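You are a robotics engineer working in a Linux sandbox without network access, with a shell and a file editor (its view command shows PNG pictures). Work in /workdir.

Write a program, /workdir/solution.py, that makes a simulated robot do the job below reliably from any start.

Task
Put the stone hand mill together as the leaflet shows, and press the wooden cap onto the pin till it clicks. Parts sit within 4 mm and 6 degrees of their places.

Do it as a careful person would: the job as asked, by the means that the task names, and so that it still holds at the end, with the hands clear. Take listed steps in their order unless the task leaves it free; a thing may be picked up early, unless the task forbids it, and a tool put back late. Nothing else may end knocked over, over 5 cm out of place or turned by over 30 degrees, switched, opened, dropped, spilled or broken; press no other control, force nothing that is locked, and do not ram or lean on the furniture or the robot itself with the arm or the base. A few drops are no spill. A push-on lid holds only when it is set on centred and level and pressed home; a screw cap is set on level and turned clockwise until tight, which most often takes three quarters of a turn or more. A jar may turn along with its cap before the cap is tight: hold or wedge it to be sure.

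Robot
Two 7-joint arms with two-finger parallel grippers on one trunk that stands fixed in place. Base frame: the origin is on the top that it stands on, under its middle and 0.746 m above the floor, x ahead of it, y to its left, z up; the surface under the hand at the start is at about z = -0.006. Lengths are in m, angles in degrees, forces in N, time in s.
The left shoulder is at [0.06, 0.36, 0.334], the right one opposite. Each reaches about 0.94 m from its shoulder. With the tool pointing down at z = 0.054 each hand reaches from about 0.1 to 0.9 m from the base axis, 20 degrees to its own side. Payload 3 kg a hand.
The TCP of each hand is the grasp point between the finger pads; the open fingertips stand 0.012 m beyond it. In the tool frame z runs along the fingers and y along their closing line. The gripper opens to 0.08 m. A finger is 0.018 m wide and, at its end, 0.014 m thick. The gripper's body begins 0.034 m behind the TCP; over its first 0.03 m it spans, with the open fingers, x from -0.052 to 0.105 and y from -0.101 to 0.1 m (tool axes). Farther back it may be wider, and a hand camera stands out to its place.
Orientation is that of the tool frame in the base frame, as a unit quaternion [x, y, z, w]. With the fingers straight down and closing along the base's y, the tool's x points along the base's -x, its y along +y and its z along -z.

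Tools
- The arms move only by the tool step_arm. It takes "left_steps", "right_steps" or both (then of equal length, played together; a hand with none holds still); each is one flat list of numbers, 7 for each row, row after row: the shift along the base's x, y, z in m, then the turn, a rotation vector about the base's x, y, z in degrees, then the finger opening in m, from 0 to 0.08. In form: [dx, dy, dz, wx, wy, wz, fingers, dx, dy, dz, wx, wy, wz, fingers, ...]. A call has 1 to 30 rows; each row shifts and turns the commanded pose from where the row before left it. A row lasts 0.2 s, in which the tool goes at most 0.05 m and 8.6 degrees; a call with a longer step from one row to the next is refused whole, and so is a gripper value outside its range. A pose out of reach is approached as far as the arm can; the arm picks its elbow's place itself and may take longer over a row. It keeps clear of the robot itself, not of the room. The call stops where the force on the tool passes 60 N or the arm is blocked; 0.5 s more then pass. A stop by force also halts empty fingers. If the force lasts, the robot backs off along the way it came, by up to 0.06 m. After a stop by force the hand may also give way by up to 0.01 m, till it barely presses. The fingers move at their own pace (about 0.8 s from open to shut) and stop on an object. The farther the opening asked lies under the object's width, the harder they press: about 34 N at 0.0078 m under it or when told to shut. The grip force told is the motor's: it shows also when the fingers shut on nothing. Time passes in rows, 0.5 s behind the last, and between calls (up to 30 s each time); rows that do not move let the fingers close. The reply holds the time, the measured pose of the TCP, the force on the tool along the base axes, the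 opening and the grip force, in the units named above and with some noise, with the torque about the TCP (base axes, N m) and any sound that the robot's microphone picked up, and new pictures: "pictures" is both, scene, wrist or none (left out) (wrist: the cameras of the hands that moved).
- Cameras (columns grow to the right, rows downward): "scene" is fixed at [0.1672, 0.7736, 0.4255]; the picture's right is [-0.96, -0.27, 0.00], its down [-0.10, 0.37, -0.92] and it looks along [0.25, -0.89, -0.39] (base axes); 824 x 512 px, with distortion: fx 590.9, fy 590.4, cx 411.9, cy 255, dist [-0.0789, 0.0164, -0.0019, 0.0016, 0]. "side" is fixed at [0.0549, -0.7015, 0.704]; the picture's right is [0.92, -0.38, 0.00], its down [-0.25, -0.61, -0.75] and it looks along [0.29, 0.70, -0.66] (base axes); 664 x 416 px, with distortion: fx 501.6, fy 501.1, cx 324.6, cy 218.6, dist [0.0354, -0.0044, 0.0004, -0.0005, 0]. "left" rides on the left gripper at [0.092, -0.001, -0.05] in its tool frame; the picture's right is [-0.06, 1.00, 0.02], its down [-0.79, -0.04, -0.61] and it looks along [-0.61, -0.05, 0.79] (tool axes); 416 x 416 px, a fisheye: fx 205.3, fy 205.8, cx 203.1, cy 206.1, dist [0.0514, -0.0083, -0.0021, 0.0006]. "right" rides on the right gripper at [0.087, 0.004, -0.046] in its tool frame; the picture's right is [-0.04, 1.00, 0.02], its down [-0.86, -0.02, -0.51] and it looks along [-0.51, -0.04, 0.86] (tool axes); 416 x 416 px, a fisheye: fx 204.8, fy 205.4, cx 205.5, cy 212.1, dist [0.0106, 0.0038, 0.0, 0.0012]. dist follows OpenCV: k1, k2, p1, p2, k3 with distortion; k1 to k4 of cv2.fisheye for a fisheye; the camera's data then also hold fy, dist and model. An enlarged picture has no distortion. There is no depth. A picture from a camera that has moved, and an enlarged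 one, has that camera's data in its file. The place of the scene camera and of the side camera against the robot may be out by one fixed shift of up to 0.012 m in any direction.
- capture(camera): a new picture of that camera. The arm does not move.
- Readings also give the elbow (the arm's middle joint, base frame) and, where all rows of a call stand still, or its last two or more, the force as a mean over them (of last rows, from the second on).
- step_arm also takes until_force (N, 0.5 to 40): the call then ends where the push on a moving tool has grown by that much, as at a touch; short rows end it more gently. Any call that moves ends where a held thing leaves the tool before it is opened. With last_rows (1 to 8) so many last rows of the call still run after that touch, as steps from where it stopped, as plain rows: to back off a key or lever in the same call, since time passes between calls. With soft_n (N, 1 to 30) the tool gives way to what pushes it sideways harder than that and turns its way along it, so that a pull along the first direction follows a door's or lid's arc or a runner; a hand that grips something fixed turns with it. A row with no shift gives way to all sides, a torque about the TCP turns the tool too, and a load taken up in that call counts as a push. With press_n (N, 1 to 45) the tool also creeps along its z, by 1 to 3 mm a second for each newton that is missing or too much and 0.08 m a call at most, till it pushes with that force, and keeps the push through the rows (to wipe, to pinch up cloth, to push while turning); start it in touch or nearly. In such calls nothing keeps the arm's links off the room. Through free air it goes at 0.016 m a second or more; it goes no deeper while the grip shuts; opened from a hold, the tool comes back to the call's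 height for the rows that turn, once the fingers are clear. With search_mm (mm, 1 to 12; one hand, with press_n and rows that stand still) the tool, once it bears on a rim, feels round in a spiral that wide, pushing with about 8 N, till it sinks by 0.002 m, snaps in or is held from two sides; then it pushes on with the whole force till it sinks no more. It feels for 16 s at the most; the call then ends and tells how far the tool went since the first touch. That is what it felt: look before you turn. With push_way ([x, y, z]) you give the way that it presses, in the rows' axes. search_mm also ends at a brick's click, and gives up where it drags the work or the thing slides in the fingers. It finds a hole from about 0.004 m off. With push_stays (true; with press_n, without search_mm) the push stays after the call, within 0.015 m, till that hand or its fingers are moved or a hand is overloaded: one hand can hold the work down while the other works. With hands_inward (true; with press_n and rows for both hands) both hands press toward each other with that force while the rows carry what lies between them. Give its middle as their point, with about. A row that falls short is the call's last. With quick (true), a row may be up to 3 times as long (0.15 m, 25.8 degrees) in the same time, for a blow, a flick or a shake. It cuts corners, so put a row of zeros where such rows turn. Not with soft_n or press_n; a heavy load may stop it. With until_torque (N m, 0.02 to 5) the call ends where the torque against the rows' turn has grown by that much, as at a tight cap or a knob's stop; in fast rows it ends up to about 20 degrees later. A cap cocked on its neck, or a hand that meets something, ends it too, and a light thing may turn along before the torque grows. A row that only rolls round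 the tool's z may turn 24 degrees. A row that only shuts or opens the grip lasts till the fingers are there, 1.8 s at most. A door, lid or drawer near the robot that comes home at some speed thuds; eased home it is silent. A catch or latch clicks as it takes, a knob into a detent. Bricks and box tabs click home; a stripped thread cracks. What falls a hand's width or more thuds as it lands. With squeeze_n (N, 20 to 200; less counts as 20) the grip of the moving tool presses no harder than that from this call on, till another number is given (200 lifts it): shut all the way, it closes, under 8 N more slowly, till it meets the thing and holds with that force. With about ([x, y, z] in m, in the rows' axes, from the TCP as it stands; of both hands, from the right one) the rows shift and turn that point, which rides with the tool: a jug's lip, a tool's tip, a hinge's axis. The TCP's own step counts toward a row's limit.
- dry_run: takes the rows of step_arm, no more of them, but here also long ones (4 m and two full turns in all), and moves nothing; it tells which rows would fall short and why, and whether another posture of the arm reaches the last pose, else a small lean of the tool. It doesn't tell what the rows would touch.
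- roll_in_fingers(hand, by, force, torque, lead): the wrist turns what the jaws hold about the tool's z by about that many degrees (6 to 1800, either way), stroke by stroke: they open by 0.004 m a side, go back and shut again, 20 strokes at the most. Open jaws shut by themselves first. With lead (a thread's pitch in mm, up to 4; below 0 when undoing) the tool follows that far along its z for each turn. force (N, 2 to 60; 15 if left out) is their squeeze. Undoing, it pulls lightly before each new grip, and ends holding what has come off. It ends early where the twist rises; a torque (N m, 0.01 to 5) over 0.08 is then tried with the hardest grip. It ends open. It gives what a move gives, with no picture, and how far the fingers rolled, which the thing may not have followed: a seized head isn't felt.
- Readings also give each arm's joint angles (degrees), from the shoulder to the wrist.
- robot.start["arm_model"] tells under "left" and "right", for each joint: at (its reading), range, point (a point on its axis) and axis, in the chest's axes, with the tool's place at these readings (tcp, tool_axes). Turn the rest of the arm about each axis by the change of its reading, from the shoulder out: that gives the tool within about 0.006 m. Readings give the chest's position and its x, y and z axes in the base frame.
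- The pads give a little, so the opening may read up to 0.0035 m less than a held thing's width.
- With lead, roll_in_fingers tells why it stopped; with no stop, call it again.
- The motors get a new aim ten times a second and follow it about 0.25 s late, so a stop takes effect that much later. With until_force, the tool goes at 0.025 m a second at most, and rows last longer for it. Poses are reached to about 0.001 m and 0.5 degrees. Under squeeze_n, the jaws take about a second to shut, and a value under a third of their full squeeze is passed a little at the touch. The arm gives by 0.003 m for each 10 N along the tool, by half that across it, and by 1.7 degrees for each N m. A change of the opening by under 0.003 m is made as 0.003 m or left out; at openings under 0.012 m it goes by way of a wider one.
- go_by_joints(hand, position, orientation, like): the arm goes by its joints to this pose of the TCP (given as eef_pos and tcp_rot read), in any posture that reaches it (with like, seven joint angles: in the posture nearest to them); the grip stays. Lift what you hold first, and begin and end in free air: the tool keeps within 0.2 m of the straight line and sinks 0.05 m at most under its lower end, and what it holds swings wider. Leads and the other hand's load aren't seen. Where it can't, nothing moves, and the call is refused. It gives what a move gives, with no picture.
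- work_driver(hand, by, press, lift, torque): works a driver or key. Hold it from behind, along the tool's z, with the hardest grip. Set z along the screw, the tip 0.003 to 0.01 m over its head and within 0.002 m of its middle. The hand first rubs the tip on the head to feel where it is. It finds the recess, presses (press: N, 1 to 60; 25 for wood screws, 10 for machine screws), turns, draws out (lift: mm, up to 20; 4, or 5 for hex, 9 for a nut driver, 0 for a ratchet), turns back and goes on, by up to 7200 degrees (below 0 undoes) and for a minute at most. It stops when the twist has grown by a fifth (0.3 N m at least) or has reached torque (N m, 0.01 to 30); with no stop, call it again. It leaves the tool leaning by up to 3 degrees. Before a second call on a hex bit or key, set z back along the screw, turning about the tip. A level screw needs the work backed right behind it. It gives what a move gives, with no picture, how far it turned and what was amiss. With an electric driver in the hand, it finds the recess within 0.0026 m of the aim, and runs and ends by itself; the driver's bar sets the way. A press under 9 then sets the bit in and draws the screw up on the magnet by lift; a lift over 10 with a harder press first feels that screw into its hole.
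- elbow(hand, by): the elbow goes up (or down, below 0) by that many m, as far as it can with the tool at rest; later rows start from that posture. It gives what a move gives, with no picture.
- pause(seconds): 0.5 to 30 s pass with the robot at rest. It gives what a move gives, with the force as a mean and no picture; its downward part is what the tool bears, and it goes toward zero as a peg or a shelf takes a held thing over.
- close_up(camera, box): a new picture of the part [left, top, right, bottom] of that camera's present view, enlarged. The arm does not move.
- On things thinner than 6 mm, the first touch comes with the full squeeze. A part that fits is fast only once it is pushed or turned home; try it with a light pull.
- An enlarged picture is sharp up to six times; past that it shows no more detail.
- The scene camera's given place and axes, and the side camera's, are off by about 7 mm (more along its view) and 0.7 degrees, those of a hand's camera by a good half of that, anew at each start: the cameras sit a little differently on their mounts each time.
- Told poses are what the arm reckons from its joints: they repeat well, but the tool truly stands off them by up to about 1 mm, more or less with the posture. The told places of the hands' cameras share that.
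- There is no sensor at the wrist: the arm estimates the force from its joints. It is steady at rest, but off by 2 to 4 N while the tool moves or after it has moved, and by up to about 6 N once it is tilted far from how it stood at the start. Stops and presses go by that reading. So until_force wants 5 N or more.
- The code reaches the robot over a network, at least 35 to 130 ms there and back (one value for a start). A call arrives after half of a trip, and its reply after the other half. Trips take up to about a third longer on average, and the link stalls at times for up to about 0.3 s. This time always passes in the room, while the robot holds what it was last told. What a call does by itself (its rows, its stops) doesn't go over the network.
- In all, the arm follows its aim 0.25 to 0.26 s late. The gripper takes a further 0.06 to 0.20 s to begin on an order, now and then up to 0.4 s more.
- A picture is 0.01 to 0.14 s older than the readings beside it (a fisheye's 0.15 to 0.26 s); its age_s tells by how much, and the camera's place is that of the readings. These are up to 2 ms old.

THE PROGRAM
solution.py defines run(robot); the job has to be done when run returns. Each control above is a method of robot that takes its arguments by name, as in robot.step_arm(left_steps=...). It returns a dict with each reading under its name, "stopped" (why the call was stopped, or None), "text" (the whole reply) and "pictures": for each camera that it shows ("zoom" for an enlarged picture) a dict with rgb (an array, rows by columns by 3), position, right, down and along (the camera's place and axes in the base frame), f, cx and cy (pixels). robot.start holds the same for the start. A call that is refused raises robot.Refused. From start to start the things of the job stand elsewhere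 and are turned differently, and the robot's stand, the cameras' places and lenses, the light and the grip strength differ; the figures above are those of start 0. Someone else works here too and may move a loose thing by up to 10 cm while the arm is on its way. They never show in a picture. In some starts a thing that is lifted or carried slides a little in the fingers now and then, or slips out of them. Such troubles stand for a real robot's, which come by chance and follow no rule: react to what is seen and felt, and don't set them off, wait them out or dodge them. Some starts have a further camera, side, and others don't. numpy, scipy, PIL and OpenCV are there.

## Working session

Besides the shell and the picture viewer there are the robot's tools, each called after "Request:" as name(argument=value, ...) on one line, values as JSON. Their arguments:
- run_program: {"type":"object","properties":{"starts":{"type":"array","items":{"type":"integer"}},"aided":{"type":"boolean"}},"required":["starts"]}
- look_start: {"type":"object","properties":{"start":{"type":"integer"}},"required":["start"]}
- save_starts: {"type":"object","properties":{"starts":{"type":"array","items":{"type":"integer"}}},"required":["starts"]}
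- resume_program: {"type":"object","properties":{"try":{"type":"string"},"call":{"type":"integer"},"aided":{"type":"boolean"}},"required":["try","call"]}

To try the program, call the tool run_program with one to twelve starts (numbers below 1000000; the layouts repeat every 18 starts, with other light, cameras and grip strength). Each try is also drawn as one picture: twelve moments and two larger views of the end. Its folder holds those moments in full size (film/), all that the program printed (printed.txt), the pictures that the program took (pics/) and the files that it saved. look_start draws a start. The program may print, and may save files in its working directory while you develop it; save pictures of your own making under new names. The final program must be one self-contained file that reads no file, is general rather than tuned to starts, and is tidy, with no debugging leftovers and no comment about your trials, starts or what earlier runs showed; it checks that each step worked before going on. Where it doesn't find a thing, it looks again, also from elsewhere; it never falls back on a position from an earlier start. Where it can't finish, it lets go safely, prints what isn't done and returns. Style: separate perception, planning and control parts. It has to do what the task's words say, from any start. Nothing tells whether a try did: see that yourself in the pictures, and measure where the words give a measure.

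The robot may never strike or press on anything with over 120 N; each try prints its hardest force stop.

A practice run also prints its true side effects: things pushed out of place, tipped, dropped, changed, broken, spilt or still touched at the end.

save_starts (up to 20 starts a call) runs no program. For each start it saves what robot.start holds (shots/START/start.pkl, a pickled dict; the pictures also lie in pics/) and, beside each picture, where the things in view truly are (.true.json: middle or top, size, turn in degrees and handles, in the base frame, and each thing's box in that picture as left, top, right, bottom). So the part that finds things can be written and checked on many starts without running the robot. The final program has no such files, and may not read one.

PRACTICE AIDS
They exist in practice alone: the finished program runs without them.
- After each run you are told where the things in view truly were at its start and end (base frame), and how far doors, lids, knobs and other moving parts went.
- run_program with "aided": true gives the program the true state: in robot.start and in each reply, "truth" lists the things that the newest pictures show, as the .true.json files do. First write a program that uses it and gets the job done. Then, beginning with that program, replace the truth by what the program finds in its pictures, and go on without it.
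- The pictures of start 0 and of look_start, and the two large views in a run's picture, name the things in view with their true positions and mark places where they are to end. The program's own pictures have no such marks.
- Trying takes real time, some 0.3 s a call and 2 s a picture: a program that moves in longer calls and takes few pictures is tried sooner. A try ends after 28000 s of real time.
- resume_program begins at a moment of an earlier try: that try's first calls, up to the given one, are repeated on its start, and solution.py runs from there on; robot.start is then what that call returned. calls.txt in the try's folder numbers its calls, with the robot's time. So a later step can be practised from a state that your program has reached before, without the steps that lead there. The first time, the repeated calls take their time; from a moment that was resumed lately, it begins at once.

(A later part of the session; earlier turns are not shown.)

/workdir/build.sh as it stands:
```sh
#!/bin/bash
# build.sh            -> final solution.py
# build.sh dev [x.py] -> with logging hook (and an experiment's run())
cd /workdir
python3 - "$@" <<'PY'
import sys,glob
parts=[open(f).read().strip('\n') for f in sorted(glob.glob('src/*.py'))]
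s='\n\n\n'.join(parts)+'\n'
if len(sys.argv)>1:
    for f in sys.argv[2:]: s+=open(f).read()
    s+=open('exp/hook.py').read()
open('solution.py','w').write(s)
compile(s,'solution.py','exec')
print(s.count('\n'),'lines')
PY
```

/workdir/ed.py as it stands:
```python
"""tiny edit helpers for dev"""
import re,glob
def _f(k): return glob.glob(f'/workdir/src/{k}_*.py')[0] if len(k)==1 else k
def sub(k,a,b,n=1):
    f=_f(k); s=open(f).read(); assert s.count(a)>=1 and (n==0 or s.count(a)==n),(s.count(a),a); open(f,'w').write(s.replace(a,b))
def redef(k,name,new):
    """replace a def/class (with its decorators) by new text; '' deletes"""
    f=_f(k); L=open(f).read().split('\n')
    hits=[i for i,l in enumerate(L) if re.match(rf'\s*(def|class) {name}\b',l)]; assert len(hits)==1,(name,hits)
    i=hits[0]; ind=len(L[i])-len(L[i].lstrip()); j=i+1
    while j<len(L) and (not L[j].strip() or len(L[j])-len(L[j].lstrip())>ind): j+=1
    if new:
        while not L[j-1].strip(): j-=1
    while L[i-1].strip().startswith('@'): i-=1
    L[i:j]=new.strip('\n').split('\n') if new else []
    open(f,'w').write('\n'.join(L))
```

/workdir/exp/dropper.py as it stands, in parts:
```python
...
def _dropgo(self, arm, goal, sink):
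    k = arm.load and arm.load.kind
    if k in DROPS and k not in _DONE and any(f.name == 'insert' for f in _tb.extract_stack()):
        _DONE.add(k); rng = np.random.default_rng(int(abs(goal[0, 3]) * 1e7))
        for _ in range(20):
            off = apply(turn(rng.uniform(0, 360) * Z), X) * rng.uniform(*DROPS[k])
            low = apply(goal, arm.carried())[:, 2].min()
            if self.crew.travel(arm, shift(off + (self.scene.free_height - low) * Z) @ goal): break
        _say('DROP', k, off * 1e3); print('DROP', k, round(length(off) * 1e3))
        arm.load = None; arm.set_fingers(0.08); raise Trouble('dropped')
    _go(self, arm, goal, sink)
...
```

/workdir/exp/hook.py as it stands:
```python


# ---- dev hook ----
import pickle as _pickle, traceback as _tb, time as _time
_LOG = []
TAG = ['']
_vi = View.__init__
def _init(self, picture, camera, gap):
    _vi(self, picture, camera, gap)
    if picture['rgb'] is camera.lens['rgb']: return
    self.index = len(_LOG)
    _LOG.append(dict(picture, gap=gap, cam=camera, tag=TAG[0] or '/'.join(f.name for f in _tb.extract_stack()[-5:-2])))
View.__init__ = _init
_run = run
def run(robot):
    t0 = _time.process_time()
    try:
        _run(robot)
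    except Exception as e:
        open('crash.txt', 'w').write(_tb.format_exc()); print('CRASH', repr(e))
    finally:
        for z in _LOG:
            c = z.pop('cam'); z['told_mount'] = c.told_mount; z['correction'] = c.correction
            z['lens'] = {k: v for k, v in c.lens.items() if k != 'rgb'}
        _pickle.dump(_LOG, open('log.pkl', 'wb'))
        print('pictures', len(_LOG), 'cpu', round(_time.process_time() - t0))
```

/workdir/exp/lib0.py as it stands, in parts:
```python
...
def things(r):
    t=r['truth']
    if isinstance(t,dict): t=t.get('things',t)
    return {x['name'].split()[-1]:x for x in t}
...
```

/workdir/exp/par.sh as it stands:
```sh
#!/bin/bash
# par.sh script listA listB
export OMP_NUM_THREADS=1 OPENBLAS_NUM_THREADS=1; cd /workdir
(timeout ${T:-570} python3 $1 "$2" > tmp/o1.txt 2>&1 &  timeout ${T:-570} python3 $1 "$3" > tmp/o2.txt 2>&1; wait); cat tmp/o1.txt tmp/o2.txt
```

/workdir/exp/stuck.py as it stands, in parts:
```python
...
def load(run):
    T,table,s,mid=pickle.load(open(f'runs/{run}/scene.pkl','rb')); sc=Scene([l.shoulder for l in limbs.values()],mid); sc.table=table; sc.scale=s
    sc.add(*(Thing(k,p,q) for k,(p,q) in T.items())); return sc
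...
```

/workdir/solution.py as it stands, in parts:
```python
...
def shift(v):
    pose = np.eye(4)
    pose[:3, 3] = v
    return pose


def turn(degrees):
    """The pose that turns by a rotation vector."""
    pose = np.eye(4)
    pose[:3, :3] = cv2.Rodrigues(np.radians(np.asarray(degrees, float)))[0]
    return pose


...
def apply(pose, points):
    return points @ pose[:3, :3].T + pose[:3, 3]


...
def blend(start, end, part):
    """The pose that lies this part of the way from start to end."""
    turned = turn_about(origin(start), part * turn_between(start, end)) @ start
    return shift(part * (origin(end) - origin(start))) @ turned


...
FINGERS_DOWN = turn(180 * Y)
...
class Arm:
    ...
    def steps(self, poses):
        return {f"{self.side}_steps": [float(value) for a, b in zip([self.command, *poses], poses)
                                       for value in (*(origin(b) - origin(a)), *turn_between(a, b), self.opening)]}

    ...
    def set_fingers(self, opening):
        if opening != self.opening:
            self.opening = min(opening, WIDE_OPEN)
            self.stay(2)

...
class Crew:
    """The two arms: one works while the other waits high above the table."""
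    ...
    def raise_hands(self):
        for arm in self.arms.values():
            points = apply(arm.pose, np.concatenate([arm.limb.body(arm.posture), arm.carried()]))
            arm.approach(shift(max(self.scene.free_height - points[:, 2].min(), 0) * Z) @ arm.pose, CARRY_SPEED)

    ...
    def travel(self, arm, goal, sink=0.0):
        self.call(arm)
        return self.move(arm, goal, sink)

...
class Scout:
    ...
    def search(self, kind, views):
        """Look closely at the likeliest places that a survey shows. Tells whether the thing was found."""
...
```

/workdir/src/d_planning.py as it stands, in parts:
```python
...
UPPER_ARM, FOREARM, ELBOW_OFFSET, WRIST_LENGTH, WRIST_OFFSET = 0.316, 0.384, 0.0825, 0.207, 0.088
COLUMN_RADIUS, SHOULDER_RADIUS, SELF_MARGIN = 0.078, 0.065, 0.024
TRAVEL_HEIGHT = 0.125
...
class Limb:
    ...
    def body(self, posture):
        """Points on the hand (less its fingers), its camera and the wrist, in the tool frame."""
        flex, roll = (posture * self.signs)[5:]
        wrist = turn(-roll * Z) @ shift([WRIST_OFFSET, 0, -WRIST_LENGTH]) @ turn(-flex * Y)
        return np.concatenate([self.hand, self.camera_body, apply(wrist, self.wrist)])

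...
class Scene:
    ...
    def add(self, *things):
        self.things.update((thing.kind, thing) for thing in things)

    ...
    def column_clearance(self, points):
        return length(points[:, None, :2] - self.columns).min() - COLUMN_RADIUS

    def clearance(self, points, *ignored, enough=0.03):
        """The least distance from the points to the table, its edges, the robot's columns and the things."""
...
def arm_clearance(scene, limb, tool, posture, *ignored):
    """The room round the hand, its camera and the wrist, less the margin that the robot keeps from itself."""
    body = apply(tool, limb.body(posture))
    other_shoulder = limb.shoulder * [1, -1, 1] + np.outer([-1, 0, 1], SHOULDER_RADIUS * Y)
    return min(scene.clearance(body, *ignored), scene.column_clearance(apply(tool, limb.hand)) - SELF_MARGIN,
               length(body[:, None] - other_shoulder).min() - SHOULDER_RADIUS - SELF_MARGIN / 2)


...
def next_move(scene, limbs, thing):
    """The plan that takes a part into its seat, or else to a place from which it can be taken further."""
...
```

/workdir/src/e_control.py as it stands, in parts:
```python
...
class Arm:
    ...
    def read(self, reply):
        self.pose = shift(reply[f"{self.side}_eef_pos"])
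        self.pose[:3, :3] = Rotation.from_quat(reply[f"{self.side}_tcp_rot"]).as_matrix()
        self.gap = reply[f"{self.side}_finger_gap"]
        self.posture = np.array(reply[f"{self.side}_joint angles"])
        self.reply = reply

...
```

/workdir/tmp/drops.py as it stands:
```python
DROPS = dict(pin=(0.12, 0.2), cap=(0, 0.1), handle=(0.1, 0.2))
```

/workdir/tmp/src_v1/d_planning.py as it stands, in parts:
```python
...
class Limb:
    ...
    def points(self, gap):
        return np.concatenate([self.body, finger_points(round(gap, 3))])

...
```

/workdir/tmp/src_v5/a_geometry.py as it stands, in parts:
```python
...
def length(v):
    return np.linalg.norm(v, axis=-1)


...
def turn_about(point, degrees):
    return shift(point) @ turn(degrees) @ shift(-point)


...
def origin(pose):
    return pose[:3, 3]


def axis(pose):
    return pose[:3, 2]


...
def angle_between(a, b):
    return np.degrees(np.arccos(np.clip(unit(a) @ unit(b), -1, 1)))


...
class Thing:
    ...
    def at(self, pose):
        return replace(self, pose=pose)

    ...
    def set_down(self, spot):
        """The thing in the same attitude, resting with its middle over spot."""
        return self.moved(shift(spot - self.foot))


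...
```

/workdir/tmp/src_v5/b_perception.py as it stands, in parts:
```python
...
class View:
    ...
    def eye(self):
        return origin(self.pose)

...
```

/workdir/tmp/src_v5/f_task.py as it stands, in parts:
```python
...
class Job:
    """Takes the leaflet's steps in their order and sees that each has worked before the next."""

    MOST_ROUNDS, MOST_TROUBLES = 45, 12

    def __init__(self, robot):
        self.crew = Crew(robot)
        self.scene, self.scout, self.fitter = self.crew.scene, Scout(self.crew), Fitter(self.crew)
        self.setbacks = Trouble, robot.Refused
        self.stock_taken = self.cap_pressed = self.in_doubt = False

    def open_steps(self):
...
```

View /workdir/runs/038_start114/film.png

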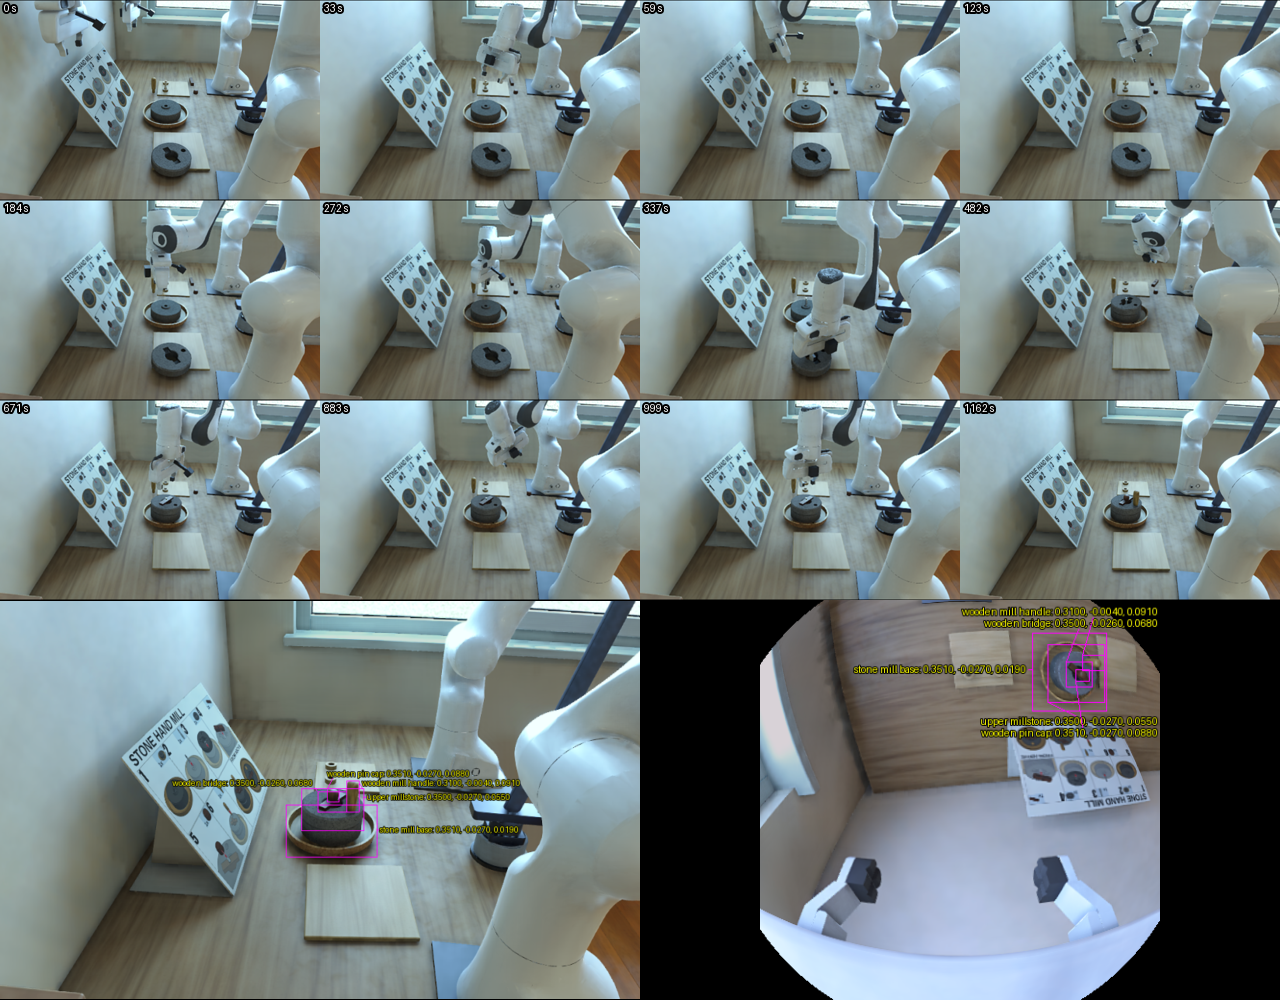

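```bash
cd /workdir && grep -E "choose|stopped on|identify cap" runs/038_start114/trace.txt | tail -14 | cut -c1-130; grep -B2 "stopped on its" runs/038_start114/trace.txt | grep " ask " | cut -c1-200; grep -B12 "stopped on its" runs/037_start100/trace.txt | grep -E "choose|grasp"
```

```text
[659s c394 p94]   choose Plan(left cost 4.6 grip 1.1 lean 22>22 final -> cap([350.1 -27.5  86.4] y-33 t0.0 q0.90)) 3.4s
[700s c415 p101]   identify cap([ 237.7 -269.8   14.3] y4 t98.3 q0.20) 12.1s
[758s c449 p110]   identify cap([ 147.3 -260.7    3. ] y-6 t0.6 q0.81) 5.0s
[775s c459 p113]   choose Plan(left cost 14.9 grip 1.1 lean 44>44 final -> cap([350.1 -27.7  86.4] y-63 t0.0 q0.81)) 11.3s
[804s c464 p113] !! the left arm was stopped on its way
[824s c479 p116]   identify cap([ 147.4 -260.7    3.1] y-3 t0.6 q0.84) 4.9s
[839s c488 p119]   choose Plan(left cost 15.1 grip 1.7 lean 44>44 final -> cap([350.  -27.6  86.4] y-138 t0.0 q0.84)) 13.1s
[870s c493 p119] !! the left arm was stopped on its way
[891s c508 p122]   identify cap([ 147.4 -260.8    2.9] y1 t0.5 q0.83) 4.8s
[908s c518 p125]   choose Plan(left cost 18.0 grip 1.1 lean 44>44 final -> cap([350.1 -27.7  86.4] y-137 t0.0 q0.83)) 14.1s
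[940s c523 p125] !! the left arm was stopped on its way
[960s c537 p128]   identify cap([ 147.4 -260.9    3. ] y5 t0.7 q0.84) 5.0s
[977s c547 p131]   choose Plan(right cost 18.2 grip 3.5 lean 55>55 final -> cap([350.1 -27.6  86.4] y12 t0.0 q0.84)) 15.0s
[1085s c616 p148]   choose Plan(right cost 0.0 grip 0.0 lean 0>0 final -> handle([309.4  -4.2  91.2] y29 t0.1 q0.87)) 0.6s
[802s c463 p113]     l J 2.8s dq 3 [ 75  35  -5 102  52  65  48] ask [-303.6 -237.4 -263.2] err [-0.8  0.4 -0.3] z 132.1 F [-1.4  0.9 -0.6] gap 36.0  
[804s c464 p113]     l  ask [  0.3  -0.1 -91.9] err [-0.4 -0.3 11.2] z 51.6 F [-0.6  1.1 -0.2] gap 36.0  
[869s c492 p119]     l J 2.5s dq 1 [ 73  28  13 112 142   4  28] ask [-320.5 -108.4 -356.5] err [0.3 0.3 0.2] z 132.6 F [-0.8  2.2 -0.3] gap 36.0  
[870s c493 p119]     l  ask [ -0.1  -0.1 -91.9] err [-0.1  0.3 10.1] z 50.7 F [-0.8  1.7 -2.2] gap 36.0  
[938s c522 p125]     l J 2.3s dq 1 [ 59  29  27 116 117   6  39] ask [-309.2 -119.9 -311.3] err [-0.   0.6 -0.1] z 132.3 F [-0.6  1.9  0.8] gap 36.0  
[940s c523 p125]     l  ask [  0.   -0.2 -92.1] err [-0.   0.1 11.4] z 51.7 F [ 0.2  1.9 -2.1] gap 36.0  
[604s c378 p93]   choose Plan(left cost 9.1 grip 2.6 lean 33>30 stage -> handle([465.  290.5  10. ] y-94 t90.0 q0.90)) 14.1s
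[604s c378 p93] > grasp left handle([ 175.2 -271.6    9.3] y176 t86.6 q0.90)
```

```bash
cd /workdir && ./build.sh >/dev/null && cp solution.py tmp/final_v6.py && rm -rf tmp/src_v6 && cp -r src tmp/src_v6; grep -E "choose.*cap" runs/037_start103/trace.txt runs/036_start13/trace.txt | cut -c1-130; cat > exp/probe_col.py <<'EOF'


def run(robot):
    crew = Crew(robot); arm = crew.arms['left']; sc = crew.scene
    sh = crew.limbs['right'].shoulder; print(sh)
    crew.raise_hands(); arm.set_fingers(0.036)
    print(crew.travel(arm, shift([0.3, -0.15, 0.33]) @ turn(-60 * Z) @ FINGERS_DOWN))
    said = False
    for ang in (90, 60, 45, 20):
        out = apply(turn(ang * Z), X)
        for lean, yaw in ((40, 0), (40, 180), (15, 180)):
            line = f'ang {ang} lean {lean} yaw {yaw}:'
            for r in (0.12, 0.135, 0.15, 0.165, 0.18):
                p = sh * (X + Y) + r * out
                R = turn(lean * np.cross(Z, out)) @ turn((ang - yaw) * Z) @ FINGERS_DOWN
                poses = [blend(arm.command, shift(p + 0.06 * out + 0.14 * Z) @ R, k) for k in (0.33, 0.66, 1)] + [shift(p + z * Z) @ R for z in np.arange(0.12, -0.001, -0.01)]
                t = robot.dry_run(**arm.steps(poses))['text']
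                m = re.search(r'[Rr]ows? (\d+)', t) if 'short' in t else None
                line += f' {r}:' + (f'z{120 - 10 * (int(m.group(1)) - 4)}' if m else 'ok')
                if m and int(m.group(1)) > 5 and not said: print(t[:500]); said = True
            print(line)
EOF
./build.sh dev exp/probe_col.py
```

```text
runs/037_start103/trace.txt:[759s c437 p97]   choose Plan(left cost 8.1 grip 1.1 lean 22>24 final -> cap([263.8  29.8  90.2] y-122
runs/036_start13/trace.txt:[1008s c641 p152]   choose Plan(left cost 8.0 grip 1.1 lean 22>19 final -> cap([264.5  31.1  89.3] y-92
runs/036_start13/trace.txt:[1080s c678 p160]   choose Plan(right cost 14.3 grip 1.7 lean 44>40 final -> cap([264.2  31.5  89.3] y1
runs/036_start13/trace.txt:[1200s c740 p175]   choose Plan(left cost 1.1 grip 0.8 lean 2>1 final -> cap([264.5  31.   89.3] y-17 t
2175 lines
```

Request:
run_program(starts=[114], aided=true)

```text
start 114: the program ran to its end; ended at 10 s after 66 calls; force stops 0; side effects: none; picture: runs/039_start114/film.png
truly, at the start (base frame, m): stone mill base middle [0.351, -0.027, 0.019], turned -92.0 degrees; steel pivot pin middle [0.375, -0.245, 0.032], turned -72.0 degrees; upper millstone middle [0.303, 0.245, 0.016], turned 127.0 degrees; wooden bridge middle [0.24, -0.389, 0.002], turned 98.0 degrees; wooden mill handle middle [0.436, -0.235, 0.035], turned -9.0 degrees; wooden pin cap middle [0.217, -0.264, 0.003], turned -156.0 degrees; hand mill leaflet middle [0.611, 0.007, 0.125], turned -85.0 degrees; beech socket board middle [0.337, -0.29, 0.004], turned -85.0 degrees
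truly, at the end (base frame, m): stone mill base middle [0.351, -0.027, 0.019], turned -92.0 degrees; steel pivot pin middle [0.375, -0.245, 0.032], turned -72.0 degrees; upper millstone middle [0.303, 0.245, 0.016], turned 127.0 degrees; wooden bridge middle [0.24, -0.389, 0.002], turned 98.0 degrees; wooden mill handle middle [0.436, -0.235, 0.035], turned -9.0 degrees; wooden pin cap middle [0.217, -0.264, 0.003], turned -156.0 degrees; beech socket board middle [0.337, -0.29, 0.004], turned -85.0 degrees; hand mill leaflet middle [0.611, 0.007, 0.125], turned -85.0 degrees
[ 0.0601 -0.36    0.3339]
True
left hand would fall short: row 12, 13, 14, 15, 16 (row 12: the arm would meet the robot's body; short by 0.009 m and 0.0 degrees; no clear posture reaches the last pose from here; it does with the tool turned by [-11.0, 8.0, -7.0] degrees about the base axes)
ang 90 lean 40 yaw 0: 0.12:z120 0.135:z120 0.15:z120 0.165:z40 0.18:z130
ang 90 lean 40 yaw 180: 0.12:ok 0.135:ok 0.15:ok 0.165:ok 0.18:ok
ang 90 lean 15 yaw 180: 0.12:z120 0.135:z120 0.15:ok 0.165:ok 0.18:ok
ang 60 lean 40 yaw 0: 0.12:z50 0.135:z50 0.15:ok 0.165:ok 0.18:ok
ang 60 lean 40 yaw 180: 0.12:ok 0.135:ok 0.15:ok 0.165:ok 0.18:ok
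ang 60 lean 15 yaw 180: 0.12:z90 0.135:z90 0.15:ok 0.165:ok 0.18:ok
ang 45 lean 40 yaw 0: 0.12:z50 0.135:z50 0.15:ok 0.165:ok 0.18:ok
ang 45 lean 40 yaw 180: 0.12:ok 0.135:ok 0.15:ok 0.165:ok 0.18:ok
ang 45 lean 15 yaw 180: 0.12:z90 0.135:z90 0.15:ok 0.165:ok 0.18:ok
ang 20 lean 40 yaw 0: 0.12:z50 0.135:z50 0.15:ok 0.165:ok 0.18:ok
ang 20 lean 40 yaw 180: 0.12:ok 0.135:ok 0.15:ok 0.165:ok 0.18:ok
ang 20 lean 15 yaw 180: 0.12:z90 0.135:z90 0.15:ok 0.165:ok 0.18:ok
pictures 0 cpu 0
```

```bash
cd /workdir && python3 - <<'EOF'
exec(open('ed.py').read())
sub('d','''    return min(scene.clearance(body, *ignored), scene.column_clearance(apply(tool, limb.hand)) - SELF_MARGIN,
''','''    return min(scene.clearance(body, *ignored), scene.column_clearance(apply(tool, limb.hand)) - SELF_MARGIN,
               scene.column_clearance(body[body[:, 2] < PLINTH_HEIGHT]) - SELF_MARGIN / 2,
''')
sub('d','COLUMN_RADIUS, SHOULDER_RADIUS, SELF_MARGIN = 0.078, 0.065, 0.024','COLUMN_RADIUS, PLINTH_HEIGHT, SHOULDER_RADIUS, SELF_MARGIN = 0.078, 0.17, 0.065, 0.024')
sub('d','return length(points[:, None, :2] - self.columns).min() - COLUMN_RADIUS','return length(points[:, None, :2] - self.columns).min(initial=np.inf) - COLUMN_RADIUS')
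EOF
cat > tmp/t.py <<'EOF'
__name__='x'
exec(open('exp/stuck.py').read())
for run,c in eval(sys.argv[1]):
    sc=load(run); t=sc.things['cap'].at(np.eye(4)).set_down(np.array([*c,sc.table])); sc.add(t); sc.add(sc.things['handle'].set_down(np.array([.436,-.235,sc.table])))
    for PLINTH_HEIGHT in (0,0.17):
        [l.barred.clear() for l in limbs.values()]
        for i in range(3):
            p=next_move(sc,limbs,t); l=limbs[p.side]; l.barred.append(p.grip.tool)
            print(PLINTH_HEIGHT,p.side,round(p.cost,1),p.final,round(angle_between(axis(p.grip.tool),-Z)),'cam',round(1e3*sc.column_clearance(apply(p.grip.tool,l.camera_body))),'hand',round(1e3*sc.column_clearance(apply(p.grip.tool,l.hand))))
EOF
exp/par.sh tmp/t.py "[('038_start114',(.1473,-.2607))]" "[('038_start114',(.1305,-.2381))]"
```

```text
0 left 15.9 True 44 cam 5 hand 45
0 left 18.4 True 44 cam 7 hand 53
0 left 18.5 True 44 cam 13 hand 34
0.17 right 18.5 True 55 cam 28 hand 72
0.17 right 18.6 True 55 cam 25 hand 70
0.17 right 18.7 True 55 cam 25 hand 66
0 left 6.1 True 22 cam 108 hand 32
0 left 6.1 True 22 cam 110 hand 31
0 left 9.0 True 22 cam 116 hand 38
0.17 left 6.1 True 22 cam 108 hand 32
0.17 left 6.1 True 22 cam 110 hand 31
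0.17 left 9.0 True 22 cam 116 hand 38
```

```bash
cd /workdir && python3 - <<'EOF'
exec(open('ed.py').read())
sub('f','MOST_ROUNDS, MOST_TROUBLES = 45, 12','MOST_ROUNDS, MOST_TROUBLES = 60, 16')
s=open('exp/dropper.py').read()
s=s.replace("rng = np.random.default_rng(int(abs(goal[0, 3]) * 1e7))","rng = np.random.default_rng(int(abs(goal[0, 3]) * 1e7)); goal = arm.pose if FROM_PICK else goal")
s=s.replace("shift(off + (self.scene.free_height - low) * Z) @ goal): break","shift(off + (self.scene.free_height + 0.01 - low) * Z) @ turn_about(origin(goal), rng.normal(size=3) * 9) @ goal): break")
open('exp/dropper.py','w').write(s)
EOF
printf "FROM_PICK = True\nDROPS = dict.fromkeys(['pin', 'bridge', 'cap', 'handle'], (0.02, 0.09))\n" > tmp/drops.py; exp/par.sh exp/mock.py "range(9)" "[*range(9,18),24]" | cut -c1-110 | grep -vE "^[0-9]+ p\S+ s\S+ s\S+ (b\S+ ){1,2}c\S+ h\S+ \| The mill is assembled"; ./build.sh dev exp/trace.py tmp/drops.py exp/dropper.py
```

```text
5 pL(12:1.0) sR(0:0.4) sR bR bL bL bR(25:0.7,1.0) cL(0:1.0) hR(12:1.0) | The mill is assembled. | ['r edge@rai
7 pL(12:1.0) sR(12:0.4) sR bL bL bR(25:0.8,1.0) cL(0:1.0) hL(12:1.0) | The mill is assembled. | ['r edge@raise
10 pR(12:1.0) sL(12:0.4) sL bR(40:0.8,1.0) cR(12:1.0) hL hL(0:1.0) | The mill is assembled. | [] 114p 331c 25s
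24 pL(12:1.0) sR(12:0.5) sR bR bR bL bR(40:1.0,1.0) cL(12:1.0) hR(12:1.0) | The mill is assembled. | [] 128p 3
2254 lines
```

Request:
run_program(starts=[100,101,102,103,106,107,108,109,110,111,112,115], aided=true)

```text
start 100: the program ran to its end; ended at 1060 s after 497 calls; force stops 0; side effects: none; picture: runs/040_start100/film.png
truly, at the start (base frame, m): stone mill base middle [0.312, -0.088, 0.026], turned -93.0 degrees; steel pivot pin middle [0.363, -0.265, 0.04], turned 126.0 degrees; upper millstone middle [0.358, 0.152, 0.021], turned -26.0 degrees; wooden bridge middle [0.316, -0.463, 0.006], turned -32.0 degrees; wooden mill handle middle [0.175, -0.272, 0.009], turned 65.0 degrees; wooden pin cap middle [0.387, -0.323, 0.018], turned -103.0 degrees; hand mill leaflet middle [0.603, -0.1, 0.129], turned -100.0 degrees; beech socket board middle [0.313, -0.307, 0.009], turned -95.0 degrees; square beech board middle [0.322, 0.14, 0.001], turned -96.0 degrees
truly, at the end (base frame, m): stone mill base middle [0.312, -0.088, 0.026], turned -93.0 degrees; steel pivot pin middle [0.379, -0.178, 0.004], turned -49.0 degrees; upper millstone middle [0.358, 0.152, 0.021], turned -26.0 degrees; wooden bridge middle [0.316, -0.463, 0.006], turned -32.0 degrees; wooden mill handle middle [0.175, -0.272, 0.009], turned 65.0 degrees; wooden pin cap middle [0.387, -0.323, 0.018], turned -103.0 degrees; beech socket board middle [0.313, -0.307, 0.009], turned -95.0 degrees; square beech board middle [0.322, 0.14, 0.001], turned -96.0 degrees; hand mill leaflet middle [0.603, -0.1, 0.129], turned -100.0 degrees
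DROP pin 26
Trouble: dropped.
Trouble: the fingers did not get down beside the pin.
Trouble: the fingers did not get down beside the pin.
Trouble: the fingers did not get down beside the pin.
Trouble: the fingers did not get down beside the pin.
Trouble: the fingers did not get down beside the pin.
Trouble: the fingers did not get down beside the pin.
Trouble: the fingers did not get down beside the pin.
Trouble: the fingers did not get down beside the pin.
Trouble: there is no way to take hold of the pin.
CRASH RuntimeError('gave up')
pictures 124 cpu 537

start 101: the program ran to its end; ended at 1621 s after 859 calls; force stops 0; side effects: mill cap on the floor; picture: runs/040_start101/film.png
truly, at the start (base frame, m): stone mill base middle [0.294, 0.01, 0.023], turned -90.0 degrees; steel pivot pin middle [0.416, -0.241, 0.037], turned -62.0 degrees; upper millstone middle [0.301, 0.272, 0.019], turned -49.0 degrees; wooden bridge middle [0.421, -0.406, 0.009], turned -87.0 degrees; wooden mill handle middle [0.356, -0.317, 0.051], turned 125.0 degrees; wooden pin cap middle [0.199, -0.291, 0.005], turned 81.0 degrees; hand mill leaflet middle [0.604, -0.012, 0.126], turned -90.0 degrees; square beech board middle [0.296, 0.273, -0.002], turned -74.0 degrees; beech socket board middle [0.356, -0.268, 0.006], turned -111.0 degrees
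truly, at the end (base frame, m): stone mill base middle [0.294, 0.009, 0.023], turned -90.0 degrees; steel pivot pin middle [0.294, 0.01, 0.062], turned -68.0 degrees; upper millstone middle [0.295, 0.009, 0.062], turned -120.0 degrees; wooden bridge middle [0.295, 0.009, 0.077], turned -120.0 degrees; wooden mill handle middle [0.316, -0.4, 0.006], turned 153.0 degrees; wooden pin cap middle [-0.347, 1.539, -0.733], turned 105.0 degrees; square beech board middle [0.296, 0.273, -0.002], turned -74.0 degrees; beech socket board middle [0.368, -0.264, 0.006], turned -107.0 degrees
DROP pin 87
Trouble: dropped.
Trouble: the bridge slipped out of the fingers.
DROP cap 77
Trouble: dropped.
Trouble: the fingers did not close on the cap.
Trouble: the fingers did not close on the cap.
Trouble: the cap is not to be found.
CRASH RuntimeError('gave up')
pictures 268 cpu 603

start 102: the program ran to its end; ended at 1718 s after 977 calls; force stops 0; side effects: none; picture: runs/040_start102/film.png
truly, at the start (base frame, m): stone mill base middle [0.32, 0.05, 0.023], turned -94.0 degrees; steel pivot pin middle [0.375, -0.118, 0.037], turned -109.0 degrees; upper millstone middle [0.337, 0.292, 0.02], turned -42.0 degrees; wooden bridge middle [0.476, -0.179, 0.004], turned 90.0 degrees; wooden mill handle middle [0.267, -0.307, 0.006], turned 28.0 degrees; wooden pin cap middle [0.436, -0.287, 0.006], turned 65.0 degrees; hand mill leaflet middle [0.584, 0.145, 0.128], turned -79.0 degrees; beech socket board middle [0.336, -0.166, 0.007], turned -84.0 degrees; square beech board middle [0.305, 0.302, 0.0], turned -103.0 degrees
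truly, at the end (base frame, m): stone mill base middle [0.32, 0.05, 0.023], turned -94.0 degrees; steel pivot pin middle [0.321, 0.05, 0.06], turned 149.0 degrees; upper millstone middle [0.32, 0.05, 0.06], turned -114.0 degrees; wooden bridge middle [0.321, 0.05, 0.074], turned 66.0 degrees; wooden mill handle middle [0.291, -0.524, 0.007], turned -92.0 degrees; wooden pin cap middle [0.321, 0.05, 0.095], turned -137.0 degrees; beech socket board middle [0.336, -0.164, 0.007], turned -85.0 degrees; hand mill leaflet middle [0.584, 0.145, 0.128], turned -79.0 degrees; square beech board middle [0.305, 0.302, 0.0], turned -103.0 degrees
DROP pin 55
Trouble: dropped.
DROP bridge 57
Trouble: dropped.
Trouble: the bridge is no longer where it was.
Trouble: the bridge slipped out of the fingers.
DROP cap 27
Trouble: dropped.
DROP handle 75
Trouble: dropped.
Trouble: there is no way to take hold of the handle.
CRASH RuntimeError('gave up')
pictures 251 cpu 561

start 103: the program ran to its end; ended at 467 s after 258 calls; force stops 0; side effects: none; picture: runs/040_start103/film.png
truly, at the start (base frame, m): stone mill base middle [0.264, 0.031, 0.02], turned -107.0 degrees; steel pivot pin middle [0.308, -0.198, 0.033], turned 146.0 degrees; upper millstone middle [0.344, 0.256, 0.016], turned -105.0 degrees; wooden bridge middle [0.39, -0.18, 0.002], turned 61.0 degrees; wooden mill handle middle [0.352, -0.286, 0.036], turned -1.0 degrees; wooden pin cap middle [0.131, -0.239, 0.003], turned 106.0 degrees; hand mill leaflet middle [0.573, 0.026, 0.125], turned -96.0 degrees; square beech board middle [0.313, 0.255, -0.003], turned -95.0 degrees
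truly, at the end (base frame, m): stone mill base middle [0.264, 0.031, 0.02], turned -107.0 degrees; steel pivot pin middle [0.057, 0.012, -0.001], turned -18.0 degrees; upper millstone middle [0.344, 0.256, 0.016], turned -105.0 degrees; wooden bridge middle [0.39, -0.18, 0.002], turned 61.0 degrees; wooden mill handle middle [0.352, -0.286, 0.036], turned -1.0 degrees; wooden pin cap middle [0.131, -0.239, 0.003], turned 106.0 degrees; square beech board middle [0.313, 0.255, -0.003], turned -95.0 degrees; hand mill leaflet middle [0.573, 0.026, 0.125], turned -96.0 degrees; beech socket board middle [0.257, -0.233, 0.004], turned -101.0 degrees
DROP pin 78
Trouble: dropped.
Trouble: there is no way to take hold of the pin.
CRASH RuntimeError('gave up')
pictures 80 cpu 241

start 106: the program ran to its end; ended at 1282 s after 777 calls; force stops 0; side effects: none; picture: runs/040_start106/film.png
truly, at the start (base frame, m): stone mill base middle [0.324, 0.065, 0.023], turned -85.0 degrees; steel pivot pin middle [0.368, -0.123, 0.037], turned 159.0 degrees; upper millstone middle [0.315, 0.29, 0.019], turned 138.0 degrees; wooden bridge middle [0.235, -0.188, 0.011], turned 127.0 degrees; wooden mill handle middle [0.333, -0.296, 0.05], turned -118.0 degrees; wooden pin cap middle [0.409, -0.083, 0.005], turned -179.0 degrees; beech socket board middle [0.362, -0.209, 0.006], turned -48.0 degrees; hand mill leaflet middle [0.586, 0.076, 0.127], turned -87.0 degrees; square beech board middle [0.302, 0.269, -0.001], turned -80.0 degrees
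truly, at the end (base frame, m): stone mill base middle [0.324, 0.065, 0.023], turned -85.0 degrees; steel pivot pin middle [0.324, 0.064, 0.061], turned -68.0 degrees; upper millstone middle [0.323, 0.065, 0.061], turned 74.0 degrees; wooden bridge middle [0.324, 0.065, 0.075], turned 74.0 degrees; wooden mill handle middle [0.474, -0.036, 0.006], turned 1.0 degrees; wooden pin cap middle [0.324, 0.064, 0.097], turned -90.0 degrees; square beech board middle [0.302, 0.269, -0.001], turned -80.0 degrees; hand mill leaflet middle [0.586, 0.076, 0.127], turned -87.0 degrees; beech socket board middle [0.362, -0.209, 0.006], turned -48.0 degrees
DROP pin 89
Trouble: dropped.
DROP bridge 75
Trouble: dropped.
Trouble: the cap is no longer where it was.
DROP cap 53
Trouble: dropped.
DROP handle 78
Trouble: dropped.
Trouble: there is no way to take hold of the handle.
CRASH RuntimeError('gave up')
pictures 195 cpu 413

start 107: the program did not end by itself; ended at 1196 s after 669 calls; force stops 0; side effects: none; picture: runs/040_start107/film.png
truly, at the start (base frame, m): stone mill base middle [0.28, -0.225, 0.024], turned -115.0 degrees; steel pivot pin middle [0.309, -0.447, 0.037], turned -67.0 degrees; upper millstone middle [0.265, -0.006, 0.02], turned -155.0 degrees; wooden bridge middle [0.131, -0.567, 0.004], turned 137.0 degrees; wooden mill handle middle [0.374, -0.412, 0.041], turned -32.0 degrees; wooden pin cap middle [0.271, -0.552, 0.016], turned -45.0 degrees; hand mill leaflet middle [0.558, -0.29, 0.127], turned -90.0 degrees; beech socket board middle [0.268, -0.496, 0.007], turned -86.0 degrees
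truly, at the end (base frame, m): stone mill base middle [0.28, -0.224, 0.024], turned -115.0 degrees; steel pivot pin middle [0.281, -0.224, 0.061], turned -102.0 degrees; upper millstone middle [0.28, -0.224, 0.062], turned 151.0 degrees; wooden bridge middle [0.305, -0.494, 0.015], turned -38.0 degrees; wooden mill handle middle [0.374, -0.412, 0.041], turned -32.0 degrees; wooden pin cap middle [0.269, -0.553, 0.016], turned -45.0 degrees; hand mill leaflet middle [0.558, -0.29, 0.127], turned -90.0 degrees; square beech board middle [0.285, -0.004, 0.0], turned -97.0 degrees; beech socket board middle [0.267, -0.497, 0.007], turned -86.0 degrees
DROP pin 42
Trouble: dropped.
Trouble: the fingers did not get down beside the pin.
DROP bridge 21
Trouble: dropped.
Trouble: the bridge is no longer where it was.
Trouble: the fingers did not get down beside the bridge.

start 108: the program ran to its end; ended at 1720 s after 1005 calls; force stops 0; side effects: none; picture: runs/040_start108/film.png
truly, at the start (base frame, m): stone mill base middle [0.261, -0.005, 0.023], turned -85.0 degrees; steel pivot pin middle [0.331, -0.197, 0.036], turned 139.0 degrees; upper millstone middle [0.307, 0.229, 0.019], turned 143.0 degrees; wooden bridge middle [0.407, -0.369, 0.003], turned -65.0 degrees; wooden mill handle middle [0.267, -0.362, 0.039], turned 145.0 degrees; wooden pin cap middle [0.423, -0.252, 0.005], turned -35.0 degrees; hand mill leaflet middle [0.569, -0.028, 0.127], turned -86.0 degrees; square beech board middle [0.271, 0.211, -0.001], turned -92.0 degrees; beech socket board middle [0.289, -0.243, 0.006], turned -87.0 degrees
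truly, at the end (base frame, m): stone mill base middle [0.211, -0.015, 0.023], turned -85.0 degrees; steel pivot pin middle [0.21, -0.015, 0.06], turned -62.0 degrees; upper millstone middle [0.21, -0.014, 0.06], turned 44.0 degrees; wooden bridge middle [0.21, -0.015, 0.074], turned 44.0 degrees; wooden mill handle middle [0.176, 0.021, 0.098], turned -113.0 degrees; wooden pin cap middle [0.211, -0.015, 0.095], turned -71.0 degrees
DROP pin 49
Trouble: dropped.
Trouble: the base is not where it was.
Trouble: the base has moved.
DROP bridge 41
Trouble: dropped.
Trouble: the bridge did not sit well in the fingers.
Trouble: the bridge slipped out of the fingers.
DROP cap 24
Trouble: dropped.
DROP handle 35
Trouble: dropped.
The mill is assembled.
pictures 254 cpu 450

start 109: the program did not end by itself; ended at 903 s after 549 calls; force stops 0; side effects: none; picture: runs/040_start109/film.png
truly, at the start (base frame, m): stone mill base middle [0.354, 0.097, 0.028], turned -105.0 degrees; steel pivot pin middle [0.352, -0.1, 0.042], turned -15.0 degrees; upper millstone middle [0.339, 0.367, 0.025], turned -6.0 degrees; wooden bridge middle [0.427, -0.206, 0.014], turned -144.0 degrees; wooden mill handle middle [0.25, -0.26, 0.045], turned -156.0 degrees; wooden pin cap middle [0.191, -0.253, 0.01], turned -56.0 degrees; hand mill leaflet middle [0.584, 0.128, 0.132], turned -91.0 degrees; square beech board middle [0.328, 0.329, 0.005], turned -87.0 degrees; beech socket board middle [0.306, -0.143, 0.011], turned -92.0 degrees
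truly, at the end (base frame, m): stone mill base middle [0.354, 0.098, 0.028], turned -105.0 degrees; steel pivot pin middle [0.354, 0.098, 0.066], turned 110.0 degrees; upper millstone middle [0.354, 0.098, 0.066], turned 43.0 degrees; wooden bridge middle [0.315, 0.351, 0.051], turned 171.0 degrees; wooden mill handle middle [0.25, -0.26, 0.045], turned -156.0 degrees; wooden pin cap middle [0.191, -0.253, 0.01], turned -56.0 degrees; square beech board middle [0.328, 0.329, 0.005], turned -87.0 degrees; hand mill leaflet middle [0.584, 0.128, 0.132], turned -91.0 degrees
Trouble: the pin did not sit well in the fingers.
DROP pin 22
Trouble: dropped.
Trouble: the stone slipped out of the fingers.
DROP bridge 59
Trouble: dropped.

start 110: the program ran to its end; ended at 1296 s after 781 calls; force stops 0; side effects: none; picture: runs/040_start110/film.png
truly, at the start (base frame, m): stone mill base middle [0.313, 0.055, 0.024], turned -93.0 degrees; steel pivot pin middle [0.342, -0.153, 0.038], turned 14.0 degrees; upper millstone middle [0.347, 0.384, 0.018], turned 26.0 degrees; wooden bridge middle [0.218, -0.122, 0.013], turned -3.0 degrees; wooden mill handle middle [0.295, -0.314, 0.042], turned 152.0 degrees; wooden pin cap middle [0.18, -0.175, 0.004], turned -154.0 degrees; square beech board middle [0.334, 0.328, -0.003], turned -87.0 degrees; hand mill leaflet middle [0.558, 0.043, 0.125], turned -97.0 degrees; beech socket board middle [0.304, -0.178, 0.005], turned -85.0 degrees
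truly, at the end (base frame, m): stone mill base middle [0.313, 0.055, 0.024], turned -93.0 degrees; steel pivot pin middle [0.313, 0.055, 0.064], turned -67.0 degrees; upper millstone middle [0.313, 0.055, 0.064], turned 58.0 degrees; wooden bridge middle [0.313, 0.055, 0.08], turned 58.0 degrees; wooden mill handle middle [0.268, 0.083, 0.106], turned 161.0 degrees; wooden pin cap middle [0.314, 0.055, 0.103], turned 154.0 degrees
DROP pin 26
Trouble: dropped.
DROP bridge 79
Trouble: dropped.
DROP cap 41
Trouble: dropped.
DROP handle 81
Trouble: dropped.
The mill is assembled.
pictures 192 cpu 360

start 111: the program did not end by itself; ended at 410 s after 249 calls; force stops 0; side effects: none; picture: runs/040_start111/film.png
truly, at the start (base frame, m): stone mill base middle [0.247, 0.014, 0.026], turned -81.0 degrees; steel pivot pin middle [0.346, -0.182, 0.039], turned 23.0 degrees; upper millstone middle [0.316, 0.283, 0.022], turned -88.0 degrees; wooden bridge middle [0.238, -0.355, 0.013], turned 129.0 degrees; wooden mill handle middle [0.394, -0.202, 0.042], turned -150.0 degrees; wooden pin cap middle [0.399, -0.316, 0.008], turned -78.0 degrees; hand mill leaflet middle [0.544, 0.009, 0.131], turned -90.0 degrees; beech socket board middle [0.292, -0.252, 0.009], turned -89.0 degrees; square beech board middle [0.3, 0.255, 0.003], turned -96.0 degrees
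truly, at the end (base frame, m): stone mill base middle [0.247, 0.014, 0.026], turned -81.0 degrees; steel pivot pin middle [0.062, -0.138, 0.005], turned -25.0 degrees; upper millstone middle [0.316, 0.283, 0.022], turned -88.0 degrees; wooden bridge middle [0.238, -0.355, 0.013], turned 129.0 degrees; wooden mill handle middle [0.394, -0.202, 0.042], turned -150.0 degrees; wooden pin cap middle [0.399, -0.316, 0.008], turned -78.0 degrees; hand mill leaflet middle [0.544, 0.009, 0.131], turned -90.0 degrees; square beech board middle [0.3, 0.255, 0.003], turned -96.0 degrees; beech socket board middle [0.292, -0.252, 0.009], turned -89.0 degrees
DROP pin 76
Trouble: dropped.

start 112: the program ran to its end; ended at 1318 s after 776 calls; force stops 0; side effects: none; picture: runs/040_start112/film.png
truly, at the start (base frame, m): stone mill base middle [0.278, 0.12, 0.02], turned -84.0 degrees; steel pivot pin middle [0.279, -0.118, 0.034], turned -134.0 degrees; upper millstone middle [0.262, 0.374, 0.016], turned 72.0 degrees; wooden bridge middle [0.144, -0.076, 0.006], turned 141.0 degrees; wooden mill handle middle [0.224, -0.274, 0.037], turned -64.0 degrees; wooden pin cap middle [0.324, -0.164, 0.012], turned 93.0 degrees; hand mill leaflet middle [0.515, 0.085, 0.124], turned -92.0 degrees; square beech board middle [0.308, 0.359, -0.004], turned -64.0 degrees; beech socket board middle [0.245, -0.151, 0.003], turned -108.0 degrees
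truly, at the end (base frame, m): stone mill base middle [0.278, 0.121, 0.02], turned -84.0 degrees; steel pivot pin middle [0.278, 0.12, 0.058], turned -113.0 degrees; upper millstone middle [0.279, 0.12, 0.058], turned 58.0 degrees; wooden bridge middle [0.278, 0.121, 0.072], turned 59.0 degrees; wooden mill handle middle [0.237, 0.146, 0.097], turned -59.0 degrees; wooden pin cap middle [0.278, 0.12, 0.092], turned -8.0 degrees
Trouble: the pin slipped out of the fingers.
DROP bridge 32
Trouble: dropped.
DROP cap 58
Trouble: dropped.
DROP handle 39
Trouble: dropped.
The mill is assembled.
pictures 181 cpu 342

start 115: the program did not end by itself; ended at 781 s after 445 calls; force stops 0; side effects: none; picture: runs/040_start115/film.png
truly, at the start (base frame, m): stone mill base middle [0.263, 0.066, 0.019], turned -112.0 degrees; steel pivot pin middle [0.278, -0.128, 0.033], turned 31.0 degrees; upper millstone middle [0.273, 0.354, 0.015], turned -180.0 degrees; wooden bridge middle [0.349, -0.1, 0.001], turned 98.0 degrees; wooden mill handle middle [0.237, -0.306, 0.036], turned 32.0 degrees; wooden pin cap middle [0.176, -0.109, 0.011], turned 7.0 degrees; hand mill leaflet middle [0.551, -0.003, 0.123], turned -96.0 degrees; square beech board middle [0.29, 0.33, -0.005], turned -99.0 degrees
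truly, at the end (base frame, m): stone mill base middle [0.263, 0.066, 0.019], turned -112.0 degrees; steel pivot pin middle [0.263, 0.066, 0.057], turned -67.0 degrees; upper millstone middle [0.263, 0.066, 0.057], turned -140.0 degrees; wooden bridge middle [0.366, -0.103, 0.001], turned 27.0 degrees; wooden mill handle middle [0.237, -0.306, 0.036], turned 32.0 degrees; wooden pin cap middle [0.177, -0.109, 0.011], turned 6.0 degrees; beech socket board middle [0.235, -0.175, 0.003], turned -88.0 degrees; hand mill leaflet middle [0.552, -0.003, 0.123], turned -97.0 degrees; square beech board middle [0.29, 0.329, -0.005], turned -99.0 degrees
DROP pin 76
Trouble: dropped.
Trouble: the fingers did not get down beside the pin.
Trouble: the bridge is no longer where it was.
```

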